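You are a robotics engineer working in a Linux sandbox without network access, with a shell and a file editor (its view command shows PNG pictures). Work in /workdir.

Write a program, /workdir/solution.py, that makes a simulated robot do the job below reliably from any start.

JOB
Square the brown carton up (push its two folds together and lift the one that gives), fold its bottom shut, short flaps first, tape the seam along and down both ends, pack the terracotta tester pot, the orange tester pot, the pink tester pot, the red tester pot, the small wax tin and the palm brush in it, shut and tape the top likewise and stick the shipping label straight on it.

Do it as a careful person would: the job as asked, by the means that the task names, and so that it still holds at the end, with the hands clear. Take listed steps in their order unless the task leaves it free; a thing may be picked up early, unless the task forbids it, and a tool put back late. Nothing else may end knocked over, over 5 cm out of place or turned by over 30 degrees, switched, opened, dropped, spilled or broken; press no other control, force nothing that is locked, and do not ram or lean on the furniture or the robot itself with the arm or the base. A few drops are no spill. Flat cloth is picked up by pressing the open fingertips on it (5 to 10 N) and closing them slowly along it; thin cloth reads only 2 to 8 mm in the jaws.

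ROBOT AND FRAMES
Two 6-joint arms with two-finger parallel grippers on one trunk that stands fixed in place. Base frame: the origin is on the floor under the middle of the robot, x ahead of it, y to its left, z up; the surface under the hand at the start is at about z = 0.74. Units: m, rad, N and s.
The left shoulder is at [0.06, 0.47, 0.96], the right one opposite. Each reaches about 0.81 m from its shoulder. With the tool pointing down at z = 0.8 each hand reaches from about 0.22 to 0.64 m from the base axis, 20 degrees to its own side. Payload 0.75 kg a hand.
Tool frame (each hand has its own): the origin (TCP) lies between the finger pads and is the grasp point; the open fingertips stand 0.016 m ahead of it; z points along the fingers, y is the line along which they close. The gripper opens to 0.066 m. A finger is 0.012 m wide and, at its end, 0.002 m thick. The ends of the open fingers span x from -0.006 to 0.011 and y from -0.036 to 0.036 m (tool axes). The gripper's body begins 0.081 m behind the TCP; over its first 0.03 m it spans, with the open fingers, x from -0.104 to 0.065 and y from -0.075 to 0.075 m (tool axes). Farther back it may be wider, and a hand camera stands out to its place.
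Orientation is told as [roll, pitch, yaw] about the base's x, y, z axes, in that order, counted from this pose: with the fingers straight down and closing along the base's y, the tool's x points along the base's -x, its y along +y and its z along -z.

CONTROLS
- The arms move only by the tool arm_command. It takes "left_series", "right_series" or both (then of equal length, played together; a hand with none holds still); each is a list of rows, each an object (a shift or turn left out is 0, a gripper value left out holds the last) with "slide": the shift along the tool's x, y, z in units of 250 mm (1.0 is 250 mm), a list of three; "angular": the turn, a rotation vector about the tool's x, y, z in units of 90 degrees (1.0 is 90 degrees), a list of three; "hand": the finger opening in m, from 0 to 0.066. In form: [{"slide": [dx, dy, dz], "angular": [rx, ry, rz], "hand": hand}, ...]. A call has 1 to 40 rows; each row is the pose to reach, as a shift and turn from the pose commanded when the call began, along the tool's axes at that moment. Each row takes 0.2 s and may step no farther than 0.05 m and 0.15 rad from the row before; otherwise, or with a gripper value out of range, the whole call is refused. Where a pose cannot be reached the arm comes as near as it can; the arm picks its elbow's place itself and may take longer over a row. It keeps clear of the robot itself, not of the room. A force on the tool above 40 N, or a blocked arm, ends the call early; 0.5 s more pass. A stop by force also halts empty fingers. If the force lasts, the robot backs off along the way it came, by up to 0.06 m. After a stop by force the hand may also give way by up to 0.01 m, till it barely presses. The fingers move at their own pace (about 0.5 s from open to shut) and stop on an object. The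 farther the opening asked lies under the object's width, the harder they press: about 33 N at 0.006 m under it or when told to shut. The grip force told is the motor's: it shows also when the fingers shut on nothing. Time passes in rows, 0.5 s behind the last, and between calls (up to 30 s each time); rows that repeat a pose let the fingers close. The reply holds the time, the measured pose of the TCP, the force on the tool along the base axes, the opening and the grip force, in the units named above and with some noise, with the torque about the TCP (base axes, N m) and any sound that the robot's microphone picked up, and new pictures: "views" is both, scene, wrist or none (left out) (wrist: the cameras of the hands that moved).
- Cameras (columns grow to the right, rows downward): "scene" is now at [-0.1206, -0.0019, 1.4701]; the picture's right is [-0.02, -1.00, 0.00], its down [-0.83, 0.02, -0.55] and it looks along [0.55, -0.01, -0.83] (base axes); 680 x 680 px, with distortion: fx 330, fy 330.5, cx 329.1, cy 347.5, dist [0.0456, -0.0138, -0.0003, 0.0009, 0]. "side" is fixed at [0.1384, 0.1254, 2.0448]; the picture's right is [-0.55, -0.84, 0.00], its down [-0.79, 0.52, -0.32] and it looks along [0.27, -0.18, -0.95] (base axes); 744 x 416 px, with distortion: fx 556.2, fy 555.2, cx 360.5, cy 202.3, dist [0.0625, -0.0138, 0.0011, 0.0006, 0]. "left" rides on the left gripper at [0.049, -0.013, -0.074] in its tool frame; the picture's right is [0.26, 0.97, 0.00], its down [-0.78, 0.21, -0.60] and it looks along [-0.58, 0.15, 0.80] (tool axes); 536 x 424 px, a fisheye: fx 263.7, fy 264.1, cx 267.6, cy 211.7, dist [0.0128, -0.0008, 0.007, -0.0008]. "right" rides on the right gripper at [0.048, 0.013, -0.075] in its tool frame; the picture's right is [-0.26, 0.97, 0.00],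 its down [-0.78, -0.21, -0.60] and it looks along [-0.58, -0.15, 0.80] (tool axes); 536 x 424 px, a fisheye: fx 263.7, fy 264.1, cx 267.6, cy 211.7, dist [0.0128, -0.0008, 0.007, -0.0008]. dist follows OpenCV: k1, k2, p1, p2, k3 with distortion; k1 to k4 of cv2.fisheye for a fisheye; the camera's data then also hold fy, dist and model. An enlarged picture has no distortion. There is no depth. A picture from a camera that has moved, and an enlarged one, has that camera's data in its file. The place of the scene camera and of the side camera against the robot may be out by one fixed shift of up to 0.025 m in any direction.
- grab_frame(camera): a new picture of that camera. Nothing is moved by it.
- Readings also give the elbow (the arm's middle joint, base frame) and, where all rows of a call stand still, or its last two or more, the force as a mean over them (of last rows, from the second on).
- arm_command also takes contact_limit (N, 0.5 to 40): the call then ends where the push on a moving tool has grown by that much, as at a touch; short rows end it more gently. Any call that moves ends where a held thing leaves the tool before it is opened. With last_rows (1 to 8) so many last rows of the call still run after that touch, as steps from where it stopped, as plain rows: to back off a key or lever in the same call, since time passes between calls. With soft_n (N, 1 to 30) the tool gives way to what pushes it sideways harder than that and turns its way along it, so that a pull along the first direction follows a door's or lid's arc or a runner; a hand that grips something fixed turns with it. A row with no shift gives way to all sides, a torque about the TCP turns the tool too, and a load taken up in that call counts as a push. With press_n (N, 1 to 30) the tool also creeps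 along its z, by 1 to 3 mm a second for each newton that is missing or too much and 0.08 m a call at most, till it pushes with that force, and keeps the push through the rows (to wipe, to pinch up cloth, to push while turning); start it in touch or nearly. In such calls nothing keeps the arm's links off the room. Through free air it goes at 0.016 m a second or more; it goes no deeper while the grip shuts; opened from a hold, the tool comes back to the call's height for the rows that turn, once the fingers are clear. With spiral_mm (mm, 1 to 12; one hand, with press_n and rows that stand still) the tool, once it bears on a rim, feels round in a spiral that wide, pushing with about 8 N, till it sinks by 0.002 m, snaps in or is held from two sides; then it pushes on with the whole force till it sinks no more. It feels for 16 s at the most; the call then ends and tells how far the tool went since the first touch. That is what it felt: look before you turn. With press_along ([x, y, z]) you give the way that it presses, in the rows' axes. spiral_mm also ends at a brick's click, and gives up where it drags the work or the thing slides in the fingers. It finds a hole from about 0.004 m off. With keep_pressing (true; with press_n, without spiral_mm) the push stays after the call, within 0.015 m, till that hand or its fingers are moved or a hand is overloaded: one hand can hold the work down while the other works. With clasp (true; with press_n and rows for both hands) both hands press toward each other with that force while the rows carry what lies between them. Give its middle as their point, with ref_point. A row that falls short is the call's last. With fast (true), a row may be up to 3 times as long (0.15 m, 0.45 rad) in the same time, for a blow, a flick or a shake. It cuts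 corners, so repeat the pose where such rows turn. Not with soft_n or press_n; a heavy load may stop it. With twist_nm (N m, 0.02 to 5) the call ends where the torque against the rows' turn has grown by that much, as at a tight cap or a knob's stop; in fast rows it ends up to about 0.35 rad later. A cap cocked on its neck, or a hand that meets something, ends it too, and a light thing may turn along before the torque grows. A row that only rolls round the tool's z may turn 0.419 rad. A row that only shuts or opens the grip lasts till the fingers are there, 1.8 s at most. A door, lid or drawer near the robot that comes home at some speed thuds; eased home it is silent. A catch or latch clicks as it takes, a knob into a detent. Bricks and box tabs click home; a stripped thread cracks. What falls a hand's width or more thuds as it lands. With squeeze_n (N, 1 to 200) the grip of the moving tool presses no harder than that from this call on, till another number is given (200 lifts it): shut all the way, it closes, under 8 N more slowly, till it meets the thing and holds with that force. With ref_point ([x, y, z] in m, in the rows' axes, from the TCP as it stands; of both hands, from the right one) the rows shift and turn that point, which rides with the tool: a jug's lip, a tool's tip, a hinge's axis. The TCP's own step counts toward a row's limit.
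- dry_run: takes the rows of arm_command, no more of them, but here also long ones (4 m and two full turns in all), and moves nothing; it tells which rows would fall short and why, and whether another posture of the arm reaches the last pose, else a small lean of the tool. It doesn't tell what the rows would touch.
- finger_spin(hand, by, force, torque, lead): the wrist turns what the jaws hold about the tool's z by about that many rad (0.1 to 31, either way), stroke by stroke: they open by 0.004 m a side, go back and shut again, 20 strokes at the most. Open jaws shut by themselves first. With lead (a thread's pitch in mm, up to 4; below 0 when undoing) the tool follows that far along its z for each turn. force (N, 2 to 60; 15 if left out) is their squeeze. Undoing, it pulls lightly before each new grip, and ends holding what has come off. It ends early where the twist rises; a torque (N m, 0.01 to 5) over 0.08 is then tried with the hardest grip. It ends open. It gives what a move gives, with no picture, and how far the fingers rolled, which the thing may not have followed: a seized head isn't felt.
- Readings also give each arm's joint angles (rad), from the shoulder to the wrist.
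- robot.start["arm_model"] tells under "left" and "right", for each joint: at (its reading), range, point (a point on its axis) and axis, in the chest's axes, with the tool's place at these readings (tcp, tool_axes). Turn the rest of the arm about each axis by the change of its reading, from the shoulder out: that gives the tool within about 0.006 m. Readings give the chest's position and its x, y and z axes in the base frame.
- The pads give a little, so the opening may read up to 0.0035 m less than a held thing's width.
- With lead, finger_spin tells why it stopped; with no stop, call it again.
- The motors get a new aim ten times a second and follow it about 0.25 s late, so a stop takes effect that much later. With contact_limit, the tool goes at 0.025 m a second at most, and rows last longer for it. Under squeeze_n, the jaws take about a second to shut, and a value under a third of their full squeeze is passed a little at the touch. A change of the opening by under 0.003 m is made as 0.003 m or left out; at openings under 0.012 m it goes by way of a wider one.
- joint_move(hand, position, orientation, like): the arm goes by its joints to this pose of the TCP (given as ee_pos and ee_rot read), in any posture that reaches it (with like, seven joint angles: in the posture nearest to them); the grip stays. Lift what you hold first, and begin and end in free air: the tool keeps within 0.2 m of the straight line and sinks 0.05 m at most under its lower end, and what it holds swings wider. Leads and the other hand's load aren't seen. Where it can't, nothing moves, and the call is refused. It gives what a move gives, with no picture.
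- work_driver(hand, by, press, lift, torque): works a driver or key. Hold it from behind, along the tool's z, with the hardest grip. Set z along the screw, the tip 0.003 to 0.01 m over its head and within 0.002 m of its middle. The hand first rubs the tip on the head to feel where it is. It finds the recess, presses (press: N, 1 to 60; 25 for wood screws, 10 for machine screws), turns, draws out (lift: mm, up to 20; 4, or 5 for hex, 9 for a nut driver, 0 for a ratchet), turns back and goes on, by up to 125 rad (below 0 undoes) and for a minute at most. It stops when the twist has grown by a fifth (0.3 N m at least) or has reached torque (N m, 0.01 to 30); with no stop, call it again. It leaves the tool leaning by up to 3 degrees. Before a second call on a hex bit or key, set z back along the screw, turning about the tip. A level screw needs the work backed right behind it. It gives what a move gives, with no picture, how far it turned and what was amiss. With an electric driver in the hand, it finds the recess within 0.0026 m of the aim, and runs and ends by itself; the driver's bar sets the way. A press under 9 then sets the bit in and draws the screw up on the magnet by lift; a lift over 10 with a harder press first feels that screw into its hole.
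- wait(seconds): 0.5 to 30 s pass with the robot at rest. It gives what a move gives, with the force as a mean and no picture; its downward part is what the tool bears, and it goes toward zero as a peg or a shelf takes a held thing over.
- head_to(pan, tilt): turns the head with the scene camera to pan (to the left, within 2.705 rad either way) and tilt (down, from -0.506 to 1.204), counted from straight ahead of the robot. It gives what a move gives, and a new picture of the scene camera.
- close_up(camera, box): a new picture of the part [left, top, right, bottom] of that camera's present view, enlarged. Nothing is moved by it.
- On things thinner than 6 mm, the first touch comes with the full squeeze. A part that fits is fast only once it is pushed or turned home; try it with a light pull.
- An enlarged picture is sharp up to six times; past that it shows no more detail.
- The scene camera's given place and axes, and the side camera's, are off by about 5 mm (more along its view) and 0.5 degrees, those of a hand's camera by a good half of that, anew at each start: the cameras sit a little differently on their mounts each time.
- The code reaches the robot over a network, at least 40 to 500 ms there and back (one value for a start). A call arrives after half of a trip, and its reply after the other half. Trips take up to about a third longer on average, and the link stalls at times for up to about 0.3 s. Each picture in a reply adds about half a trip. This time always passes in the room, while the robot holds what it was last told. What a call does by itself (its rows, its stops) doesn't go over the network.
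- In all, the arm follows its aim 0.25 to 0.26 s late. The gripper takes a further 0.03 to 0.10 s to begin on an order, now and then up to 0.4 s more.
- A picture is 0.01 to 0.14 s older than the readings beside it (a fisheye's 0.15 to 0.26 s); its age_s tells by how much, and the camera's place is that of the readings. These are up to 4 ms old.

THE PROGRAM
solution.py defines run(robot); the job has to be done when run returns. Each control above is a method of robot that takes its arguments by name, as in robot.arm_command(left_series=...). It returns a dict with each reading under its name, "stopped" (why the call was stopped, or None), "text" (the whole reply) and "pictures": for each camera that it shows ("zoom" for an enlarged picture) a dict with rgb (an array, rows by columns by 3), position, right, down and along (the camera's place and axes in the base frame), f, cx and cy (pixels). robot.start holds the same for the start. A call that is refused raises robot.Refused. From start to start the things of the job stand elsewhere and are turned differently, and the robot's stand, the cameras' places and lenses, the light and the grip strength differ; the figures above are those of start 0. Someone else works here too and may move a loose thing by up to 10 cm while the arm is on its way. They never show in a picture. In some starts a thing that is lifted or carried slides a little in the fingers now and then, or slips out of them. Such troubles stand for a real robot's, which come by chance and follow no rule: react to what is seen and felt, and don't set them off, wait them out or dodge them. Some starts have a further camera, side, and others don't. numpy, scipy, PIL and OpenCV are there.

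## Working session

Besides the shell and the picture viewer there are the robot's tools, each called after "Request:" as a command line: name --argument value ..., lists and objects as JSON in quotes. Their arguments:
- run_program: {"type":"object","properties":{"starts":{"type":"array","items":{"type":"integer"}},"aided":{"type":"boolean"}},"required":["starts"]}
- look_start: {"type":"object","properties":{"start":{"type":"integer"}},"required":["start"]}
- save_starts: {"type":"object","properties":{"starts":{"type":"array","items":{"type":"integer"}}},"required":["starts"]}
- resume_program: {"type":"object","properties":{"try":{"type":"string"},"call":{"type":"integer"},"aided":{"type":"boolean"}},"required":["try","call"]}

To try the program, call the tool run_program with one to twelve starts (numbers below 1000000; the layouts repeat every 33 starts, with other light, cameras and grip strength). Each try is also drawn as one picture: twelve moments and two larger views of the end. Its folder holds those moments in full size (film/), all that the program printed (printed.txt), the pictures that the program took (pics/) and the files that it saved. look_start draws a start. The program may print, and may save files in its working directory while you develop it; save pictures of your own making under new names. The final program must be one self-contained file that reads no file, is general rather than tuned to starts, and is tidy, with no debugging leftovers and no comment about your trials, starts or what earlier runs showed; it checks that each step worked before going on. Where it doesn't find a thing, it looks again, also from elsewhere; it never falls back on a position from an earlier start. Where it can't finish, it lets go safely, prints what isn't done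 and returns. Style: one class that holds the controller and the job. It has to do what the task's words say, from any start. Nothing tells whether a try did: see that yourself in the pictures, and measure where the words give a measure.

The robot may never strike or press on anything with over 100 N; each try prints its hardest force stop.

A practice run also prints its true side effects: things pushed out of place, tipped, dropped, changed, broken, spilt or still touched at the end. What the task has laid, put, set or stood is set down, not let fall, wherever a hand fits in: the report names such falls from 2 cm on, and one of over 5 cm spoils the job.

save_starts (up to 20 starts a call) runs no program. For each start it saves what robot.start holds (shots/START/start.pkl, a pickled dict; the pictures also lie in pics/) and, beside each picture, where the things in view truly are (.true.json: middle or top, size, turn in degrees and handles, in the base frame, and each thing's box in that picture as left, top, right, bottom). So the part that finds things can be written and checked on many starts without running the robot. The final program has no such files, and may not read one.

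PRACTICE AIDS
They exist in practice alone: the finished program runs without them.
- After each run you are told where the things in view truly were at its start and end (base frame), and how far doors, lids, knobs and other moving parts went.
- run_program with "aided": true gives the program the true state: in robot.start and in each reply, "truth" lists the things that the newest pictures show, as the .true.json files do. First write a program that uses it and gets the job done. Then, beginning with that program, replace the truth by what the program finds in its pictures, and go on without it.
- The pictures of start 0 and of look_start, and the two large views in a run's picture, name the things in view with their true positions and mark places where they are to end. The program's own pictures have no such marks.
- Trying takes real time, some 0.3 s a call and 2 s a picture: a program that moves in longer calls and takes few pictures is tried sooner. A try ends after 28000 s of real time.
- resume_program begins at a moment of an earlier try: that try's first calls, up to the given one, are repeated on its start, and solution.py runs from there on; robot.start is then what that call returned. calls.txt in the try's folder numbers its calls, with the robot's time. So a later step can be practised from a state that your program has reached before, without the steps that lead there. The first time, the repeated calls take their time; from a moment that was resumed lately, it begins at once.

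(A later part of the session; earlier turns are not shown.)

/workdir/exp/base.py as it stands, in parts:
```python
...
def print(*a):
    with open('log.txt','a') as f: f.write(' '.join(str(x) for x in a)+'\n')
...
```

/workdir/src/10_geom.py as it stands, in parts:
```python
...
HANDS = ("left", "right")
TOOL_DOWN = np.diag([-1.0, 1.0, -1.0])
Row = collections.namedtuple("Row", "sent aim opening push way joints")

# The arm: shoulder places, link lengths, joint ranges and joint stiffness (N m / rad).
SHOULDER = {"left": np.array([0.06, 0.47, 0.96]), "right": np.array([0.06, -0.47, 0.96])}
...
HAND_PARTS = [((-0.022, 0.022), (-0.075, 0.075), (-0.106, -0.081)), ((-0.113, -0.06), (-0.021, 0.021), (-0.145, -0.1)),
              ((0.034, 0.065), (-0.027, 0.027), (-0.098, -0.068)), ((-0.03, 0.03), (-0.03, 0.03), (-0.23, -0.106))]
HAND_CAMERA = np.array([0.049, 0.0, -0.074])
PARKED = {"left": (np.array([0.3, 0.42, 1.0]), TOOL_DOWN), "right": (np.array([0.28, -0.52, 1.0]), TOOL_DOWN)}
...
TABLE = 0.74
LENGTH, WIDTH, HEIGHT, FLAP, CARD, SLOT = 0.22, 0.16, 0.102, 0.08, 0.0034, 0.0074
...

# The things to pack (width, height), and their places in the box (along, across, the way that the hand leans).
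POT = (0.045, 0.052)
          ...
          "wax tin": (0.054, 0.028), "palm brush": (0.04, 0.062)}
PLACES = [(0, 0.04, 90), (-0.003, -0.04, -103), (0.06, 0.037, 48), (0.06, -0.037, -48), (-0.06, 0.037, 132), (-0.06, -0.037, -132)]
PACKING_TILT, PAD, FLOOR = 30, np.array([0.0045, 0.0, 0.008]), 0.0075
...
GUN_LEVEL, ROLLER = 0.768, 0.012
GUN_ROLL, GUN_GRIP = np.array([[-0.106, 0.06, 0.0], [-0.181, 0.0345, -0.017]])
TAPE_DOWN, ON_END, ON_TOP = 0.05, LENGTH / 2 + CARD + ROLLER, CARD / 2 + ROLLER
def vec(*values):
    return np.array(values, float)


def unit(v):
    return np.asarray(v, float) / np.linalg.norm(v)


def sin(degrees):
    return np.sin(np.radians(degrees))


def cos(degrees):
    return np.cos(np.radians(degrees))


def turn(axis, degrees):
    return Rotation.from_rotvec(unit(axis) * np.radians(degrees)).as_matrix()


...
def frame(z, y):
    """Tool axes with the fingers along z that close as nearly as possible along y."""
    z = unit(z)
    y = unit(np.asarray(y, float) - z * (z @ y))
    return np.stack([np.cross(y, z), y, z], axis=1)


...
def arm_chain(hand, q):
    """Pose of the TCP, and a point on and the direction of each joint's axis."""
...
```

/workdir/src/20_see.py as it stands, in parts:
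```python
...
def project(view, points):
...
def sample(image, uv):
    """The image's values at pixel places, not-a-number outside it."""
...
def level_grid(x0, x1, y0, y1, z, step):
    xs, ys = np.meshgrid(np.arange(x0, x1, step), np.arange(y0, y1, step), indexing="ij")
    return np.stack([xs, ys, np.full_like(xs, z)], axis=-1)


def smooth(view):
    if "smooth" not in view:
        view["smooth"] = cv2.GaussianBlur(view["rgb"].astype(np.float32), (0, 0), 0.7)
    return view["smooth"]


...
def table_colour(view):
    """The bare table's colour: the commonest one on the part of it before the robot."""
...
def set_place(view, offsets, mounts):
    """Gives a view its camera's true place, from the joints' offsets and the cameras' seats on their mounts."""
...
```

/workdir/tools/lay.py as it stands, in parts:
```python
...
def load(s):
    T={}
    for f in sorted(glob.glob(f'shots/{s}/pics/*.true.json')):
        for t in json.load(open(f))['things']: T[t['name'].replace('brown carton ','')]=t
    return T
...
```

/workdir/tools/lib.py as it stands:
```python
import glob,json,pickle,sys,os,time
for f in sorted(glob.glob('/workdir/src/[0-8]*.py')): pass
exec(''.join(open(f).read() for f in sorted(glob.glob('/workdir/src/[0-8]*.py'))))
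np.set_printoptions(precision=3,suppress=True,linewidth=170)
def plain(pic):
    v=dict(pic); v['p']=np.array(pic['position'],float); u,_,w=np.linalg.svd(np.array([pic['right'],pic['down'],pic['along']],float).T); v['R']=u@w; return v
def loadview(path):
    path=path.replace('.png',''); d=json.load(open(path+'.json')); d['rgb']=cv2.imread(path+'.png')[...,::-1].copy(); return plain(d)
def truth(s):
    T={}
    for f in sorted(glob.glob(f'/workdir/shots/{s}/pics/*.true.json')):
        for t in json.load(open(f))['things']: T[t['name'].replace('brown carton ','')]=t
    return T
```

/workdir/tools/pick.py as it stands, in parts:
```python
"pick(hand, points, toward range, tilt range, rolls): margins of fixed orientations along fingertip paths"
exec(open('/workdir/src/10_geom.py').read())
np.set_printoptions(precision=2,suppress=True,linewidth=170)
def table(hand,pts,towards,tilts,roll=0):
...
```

```bash
cd /workdir && cat > src/25_fit.py <<'E'


# ---------------------------------------------------------------------- fitting models to pictures
# A model is a list of convex parts (points, colour); later parts cover earlier ones.

def cylinder(radius, low, high, middle=(0.0, 0.0)):
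    return np.array([(middle[0] + radius * cos(a), middle[1] + radius * sin(a), z) for a in range(0, 360, 15) for z in (low, high)])


def cuboid(*spans):
    return np.array(list(itertools.product(*spans)))


def placed(parts, p, R):
    return [(p + points @ R.T, colour) for points, colour in parts]


def carton_parts(skew, upper, lower):
    """Walls that lean by skew, and the flaps (near, right, far, left) at both ends, turned inward by their angles."""
    corners = [vec(along * (LENGTH / 2 + CARD) + across * WIDTH / 2 * sin(skew), across * (WIDTH / 2 * cos(skew) + CARD), 0)
               for along, across in ((-1, -1), (1, -1), (1, 1), (-1, 1))]
    parts = []
    for a, b, *angles in zip(corners, corners[1:] + corners[:1], upper, lower):
        way = unit(b - a)
        inward = np.cross(Z, way)
        parts.append(np.array([corner + up * HEIGHT / 2 * Z for corner in (a, b) for up in (-1, 1)]))
        for up, angle in zip((1, -1), angles):
            out, under = up * Z * cos(angle) + inward * sin(angle), inward * cos(angle) - up * Z * sin(angle)
            parts.append(np.array([corner + up * HEIGHT / 2 * Z + CARD / 2 * (inward + side * under) + reach * out
                                   for corner in (a + 0.005 * way, b - 0.005 * way) for reach in (0, FLAP) for side in (-1, 1)]))
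    return [(points, "card") for points in parts]


def thing_parts(name, middle, axis, eye):
    """A thing whose axis points from its foot to its top, as it is seen from a place."""
    parts = [(cylinder(*shape), colour) for *shape, colour in THINGS[name].rings]
    return placed(parts if axis @ (eye - middle) > 0 else parts[::-1], middle - THINGS[name].height / 2 * axis, frame(axis, X + 0.1 * Y + 0.2 * Z))


def gun_parts(roller, G):
    return placed([(cylinder(ROLLER, -0.026, 0.026), "any"), (cylinder(ROLLER, 0.026, 0.026), "black"),
                   (cuboid((-0.294, -0.169), (0.0245, 0.0445), (-0.016, 0.016)), "red"),
                   (cylinder(0.054, -0.024, 0.024, GUN_ROLL), "tape"), (cylinder(0.038, 0.024, 0.024, GUN_ROLL), "red")], roller, G)


def label_parts(middle, yaw):
    return placed([(cuboid(*(np.outer(LABEL, (-0.5, 0.5))), (0,)), "paper")], middle, turn(Z, yaw))


def arm_parts(hand, q, opening):
    """The hand and the links of an arm, a little larger than they are."""
    p, R, joints, _ = arm_chain(hand, q)
    parts = [cuboid(*(np.array(part) + (-0.006, 0.006))) for part in HAND_PARTS + HAND_STRUTS]
    parts += [np.r_[cuboid((-0.005, 0.014), side * (opening / 2 + vec(-0.004, 0.008)), (0.021,)),
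                    cuboid((-0.033, 0.033), side * (opening / 2 + vec(-0.004, 0.032)), (-0.05, -0.085))] for side in (-1, 1)]
    ball = cuboid(*[(-0.042, 0.042)] * 3)
    links = [(np.r_[a + ball, b + ball], "any") for a, b in zip(joints[1:3], joints[2:4])]
    return placed([(points, "any") for points in parts], p, R) + links


def top_view(view, middle, size, step, hidden=()):
    """What a camera in the view's place would see straight down: where each colour shows, a half where that is unknown."""
    grid = level_grid(middle[0] - size / 2, middle[0] + size / 2, middle[1] - size / 2, middle[1] + size / 2, middle[2], step)
    corner = (view["p"] - grid[0, 0]) / step
    top = {"p": view["p"], "R": np.stack([Y, X, -Z], axis=1), "f": corner[2], "cx": corner[1], "cy": corner[0], "grid": grid}
    tone = (sample(smooth(view), project(view, grid)) + 1) / view["table"]
    known = top["known"] = np.isfinite(tone[..., 0]) & ((grid - view["p"]) @ view["R"][:, 2] > 0)
    for mask in painted(top, hidden).values():
        known &= mask == 0
    tone = np.nan_to_num(tone, nan=1.0)
    total = tone.sum(axis=-1)
    light, warm, green = total / 3, (tone[..., 0] - tone[..., 2]) / total, (1.5 * tone[..., 1]) / total - 0.5
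    bare = light[known & (np.abs(warm) < 0.05) & (light > 0.5) & (light < 1.5)]
    top["tones"] = np.stack([light / (np.percentile(bare, 70) if len(bare) > known.size / 20 else 1.0), warm, green], axis=-1)
    top["seen"] = {colour: np.where(known, cv2.inRange(top["tones"], *np.array(ranges, float).T) / 255, 0.5).astype(np.float32)
                   for colour, ranges in COLOURS.items()}
    return top


def painted(top, parts):
    """For each colour of a model, the mask of where it shows in a top view."""
    colours = sorted({colour for _, colour in parts})
    labels = np.zeros(top["known"].shape, np.uint8)
    for points, colour in parts:
        below = np.c_[points[:, :2], np.minimum(points[:, 2], top["p"][2] - 0.01)]
        outline = cv2.convexHull(np.clip(16 * project(top, below), -3e5, 3e5).astype(np.int32))
        cv2.fillConvexPoly(labels, outline, colours.index(colour) + 1, shift=4)
    return {colour: (labels == k + 1).astype(np.float32) for k, colour in enumerate(colours)}


def weighted(top, parts):
    """For each telling colour of a model: 2 where it should show, and -1 in a band round that; and the model's area."""
    masks = {colour: mask for colour, mask in painted(top, parts).items() if colour in COLOURS}
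    area = sum(mask.sum() for mask in masks.values()) + 1
    band = np.ones((2 * int(area ** 0.5 / 12) + 3,) * 2)
    return {colour: 3 * mask - cv2.dilate(mask, band) for colour, mask in masks.items()}, area


def agreement(top, parts):
    """How well the visible part of a model agrees with a top view: 1 at best, -1 where nothing of it shows."""
    weights, area = weighted(top, parts)
    visible = sum(np.sum(top["known"] & (weight > 1)) for weight in weights.values())
    return (sum(np.sum(top["known"] * top["seen"][colour] * weight) for colour, weight in weights.items()) - visible) / max(visible, area / 3)


def search(top, model, guesses):
    """The best of the guesses (x and y first) once they are shifted to where they agree best with a top view."""
    found = []
    for guess in guesses:
        weights, area = weighted(top, model(guess))
        anchor = np.round((guess[:2] - top["grid"][0, 0, :2]) / (top["grid"][1, 0, 0] - top["grid"][0, 0, 0])).astype(int)
        score = sum(cv2.filter2D(top["seen"][colour], -1, weight, anchor=anchor[::-1].tolist(), borderType=cv2.BORDER_CONSTANT)
                    for colour, weight in weights.items()) / area
        found.append((score.max(), np.r_[top["grid"].reshape(-1, 3)[score.argmax(), :2], guess[2:]]))
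    return max(found, key=lambda entry: entry[0])[1]


def fit(tops, model, guess, spread, blurs=(8, 6, 4, 4, 3, 2, 2)):
    """Refines a model's parameters on top views, from coarse to fine; spread is how far each may be off."""
    colours = sorted({colour for _, colour in model(guess)} & set(COLOURS))

    def flatten(pictures, blur):
        return np.concatenate([cv2.GaussianBlur(cv2.resize(picture[colour] * top["known"], None, fx=1 / blur, fy=1 / blur,
                                                           interpolation=cv2.INTER_AREA), (0, 0), 0.8).ravel()
                               for top, picture in zip(tops, pictures) for colour in colours])

    def drawn(x, blur):
        parts = model(guess + x * spread)
        return flatten([painted(top, parts) for top in tops], blur)

    x, spread = np.zeros(len(guess)), np.array(spread)
    for blur in blurs:
        slopes = np.array([drawn(x + d, blur) - drawn(x - d, blur) for d in 0.1 * np.eye(len(x))]) / 0.2
        miss = drawn(x, blur) - flatten([top["seen"] for top in tops], blur)
        x -= np.linalg.solve(slopes @ slopes.T + np.eye(len(x)), slopes @ miss + x)
    return guess + x * spread, np.mean([agreement(top, model(guess + x * spread)) for top in tops])
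E
python3 - <<'E'
import re
p='src/10_geom.py'; s=open(p).read()
s=s.replace('''Row = collections.namedtuple("Row", "sent aim opening push way joints")
''','''Row = collections.namedtuple("Row", "sent aim opening push way joints")
Thing = collections.namedtuple("Thing", "width height grip rings")
''')
s=s.replace('''HAND_CAMERA =''','''HAND_STRUTS = [((-0.07, -0.02), (-0.015, 0.015), (-0.17, -0.12)), ((-0.025, 0.025), (-0.055, 0.055), (-0.15, -0.1))]
HAND_CAMERA =''')
a=s.index('# The things to pack'); b=s.index('PLACES =')
s=s[:a]+'''# Colours, as ranges of lightness, warmth and greenness against the bare table.
COLOURS = {"card": ((0.2, 1.9), (0.105, 0.6), (-0.04, 0.04)), "tape": ((0.2, 1.9), (0.28, 0.7), (-0.04, 0.04)),
           "red": ((0.2, 1.9), (0.28, 0.9), (-0.4, -0.11)), "paint": ((0.2, 1.9), (0.18, 0.9), (-0.4, -0.035)),
           "black": ((0, 0.42), (-0.2, 0.2), (-0.1, 0.1)), "paper": ((1.45, 9), (-0.08, 0.1), (-0.04, 0.04)),
           "lid": ((0.35, 1.3), (0.06, 0.17), (-0.005, 0.04)), "wood": ((0.4, 1.9), (0.09, 0.3), (0.007, 0.04))}

# The things to pack: width, height, width and level of the grip, and the rings (radius, from, to, colour) that they are made of.
POT = Thing(0.045, 0.052, (0.045, 0.044), [(0.0205, 0, 0.04, "any"), (0.0225, 0.04, 0.052, "black"), (0.0165, 0.052, 0.052, "paint")])
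THINGS = {"terracotta pot": POT, "orange pot": POT, "pink pot": POT, "red pot": POT,
          "wax tin": Thing(0.054, 0.028, (0.054, 0.02), [(0.027, 0, 0.028, "any"), (0.0235, 0.028, 0.028, "lid")]),
          "palm brush": Thing(0.04, 0.062, (0.03, 0.036), [(0.02, 0.004, 0.02, "wood"), (0.0145, 0.027, 0.036, "any"),
                                                           (0.0165, 0.04, 0.06, "wood")])}
LABEL, LABEL_LEVEL = np.array([0.114, 0.076]), 0.815

# The things' places in the box: along, across, and the way that the hand leans.
'''+s[b:]
s=s.replace('GUN_ROLL, GUN_GRIP = np.array([[-0.106, 0.06, 0.0], [-0.181, 0.0345, -0.017]])','GUN_ROLL, GUN_GRIP = np.array([[-0.106, 0.06, 0.0], [-0.181, 0.0345, -0.017]])')
open(p,'w').write(s)
E
cat >> tools/lib.py <<'E'
def rundir(r):
    r=str(r).split('_'); return glob.glob(f'/workdir/runs/{int(r[0]):03d}_'+('start'+r[1] if len(r)>1 else '*'))[0]
def states(r):
    S={}
    with open(rundir(r)+'/state.pk','rb') as f:
        while True:
            try: k,s=pickle.load(f)
            except EOFError: return S
            S[k]=s
def runview(r,name,st,table=None):
    v=loadview(glob.glob(rundir(r)+f'/pics/*{name}*.png')[0]); v['camera']='scene'; v['q']=None
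    set_place(v,st['offsets'],st['mounts']); v['table']=table if table is not None else table_colour(v); return v
def overlay(v,parts,mid,size,px=500,hidden=()):
    top=top_view(v,mid,size,size/px,hidden); im=np.nan_to_num(sample(v['rgb'].astype(np.float32),project(v,top['grid'])))
    im=(255*(im/255)**.75*np.where(top['known'],1,.6)[...,None]).astype(np.uint8)
    for c,m in painted(top,parts).items():
        e=(m-cv2.erode(m,np.ones((3,3))))>0; im[e]=(0,255,255) if c!='any' else (0,255,0)
    return np.ascontiguousarray(im[:px,:px][::-1,::-1])
def sheet(ims,cols=3,out='/workdir/tmp/m.png'):
    ims=list(ims)
    while len(ims)%cols: ims.append(ims[0]*0)
    cv2.imwrite(out,np.vstack([np.hstack(ims[i:i+cols]) for i in range(0,len(ims),cols)])[...,::-1])
E
cat > tmp/t.py <<'E'
import sys; sys.path.insert(0,'tools')
from lib import *
st=pickle.loads(states(72)[215]); ims=[]
v=runview(72,'266',st); tc=v['table']
def thing(v,name,at,true,size=.12):
    t0=time.time(); h=THINGS[name].height; m=lambda x:thing_parts(name,vec(x[0],x[1],TABLE+h/2),Z,v['p'])
    mid=vec(*at,TABLE+h); x=search(top_view(v,mid,.3,.002),m,[vec(*at)]); mid[:2]=x
    x,a=fit([top_view(v,mid,.14,.0007)],m,x,[.01,.01]); print(name,x,np.round((x-true)*1000,1),round(a,2),round(time.time()-t0,2))
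    ims.append(overlay(v,m(x),mid-.02*Z,size,390))
thing(v,'pink pot',(.42,.1),(.449,.139)); thing(v,'red pot',(.63,.1),(.656,.117))
thing(runview(72,'267',st,tc),'palm brush',(.33,.3),(.35,.31)); v2=runview(72,'268',st,tc); thing(v2,'wax tin',(.55,.3),(.548,.328))
m=lambda x:label_parts(vec(x[0],x[1],LABEL_LEVEL),x[2]); mid=vec(.62,.2,LABEL_LEVEL)
x=search(top_view(v2,mid,.3,.003),m,[vec(.62,.2,a) for a in range(-40,41,10)]); mid[:2]=x[:2]
x,a=fit([top_view(v2,mid,.2,.0007)],m,x,[.01,.01,5]); print('label',x,a); ims.append(overlay(v2,m(x),mid,.18,390))
t0=time.time(); m=lambda x:placed(carton_parts(x[3],x[4:8],[90]*4),vec(x[0],x[1],.792),turn(Z,x[2])); mid=vec(.43,-.15,.84)
x=search(top_view(v,mid,.6,.004),m,[vec(.43,-.15,a,0,0,0,0,0) for a in range(-90,-30,6)]); mid[:2]=x[:2]; print(x)
x,a=fit([top_view(v,mid,.45,.0012)],m,x,[.02,.02,10,4,10,10,10,10]); print('box',x,a,'true .399 -.194 -58.8',time.time()-t0); ims.append(overlay(v,m(x),mid,.42,390))
v=runview(73,'295',st,tc); m=lambda x:gun_parts(vec(x[0],x[1],GUN_LEVEL)-turn(Z,x[2])@vec(-.1385,.0525,0),turn(Z,x[2])); mid=vec(.5,-.45,.78)
x=search(top_view(v,mid,.6,.004),m,[vec(.5,-.45,a) for a in range(-60,61,10)]); mid[:2]=x[:2]
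x,a=fit([top_view(v,mid,.4,.001)],m,x,[.01,.01,5]); print('gun',x,a,'true .518 -.418 10'); ims.append(overlay(v,m(x),mid,.36,390))
st=pickle.loads(states(73)[234]); v=runview(73,'287',st,tc); hid=sum((arm_parts(h,st['q'][h],o) for h,o in zip(HANDS,(.012,.066))),[])
m=lambda x:placed(carton_parts(x[3],[90]*4,[90]*4),vec(x[0],x[1],.792),turn(Z,x[2])); mid=vec(.4,-.19,.84)
x,a=fit([top_view(v,mid,.45,.0012,hid)],m,vec(.41,-.18,-56,0),[.02,.02,10,4]); print('shut',x,a,'true .400 -.194 -60.1'); ims.append(overlay(v,m(x),mid,.42,390,hid))
sheet(ims,4)
E
python3 tmp/t.py
```

```text
pink pot [0.448 0.136] [-1.3 -3.2] 0.47 0.04
red pot [0.654 0.113] [-2.5 -4.4] 0.3 0.04
palm brush [0.35  0.306] [-0.1 -4.4] 0.74 0.04
wax tin [0.547 0.323] [-0.9 -5.4] 0.8 0.03
label [ 0.638  0.22  -0.27 ] 0.7984629949323384
[  0.386  -0.194 -60.      0.      0.      0.      0.      0.   ]
box [  0.398  -0.195 -58.417  -0.422  -5.363   5.555   2.442   0.644] 0.9102002967359051 true .399 -.194 -58.8 0.16735053062438965
gun [ 0.518 -0.416  9.853] 0.8064140507495997 true .518 -.418 10
shut [  0.397  -0.194 -59.232   2.479] 0.9094914400805639 true .400 -.194 -60.1
```

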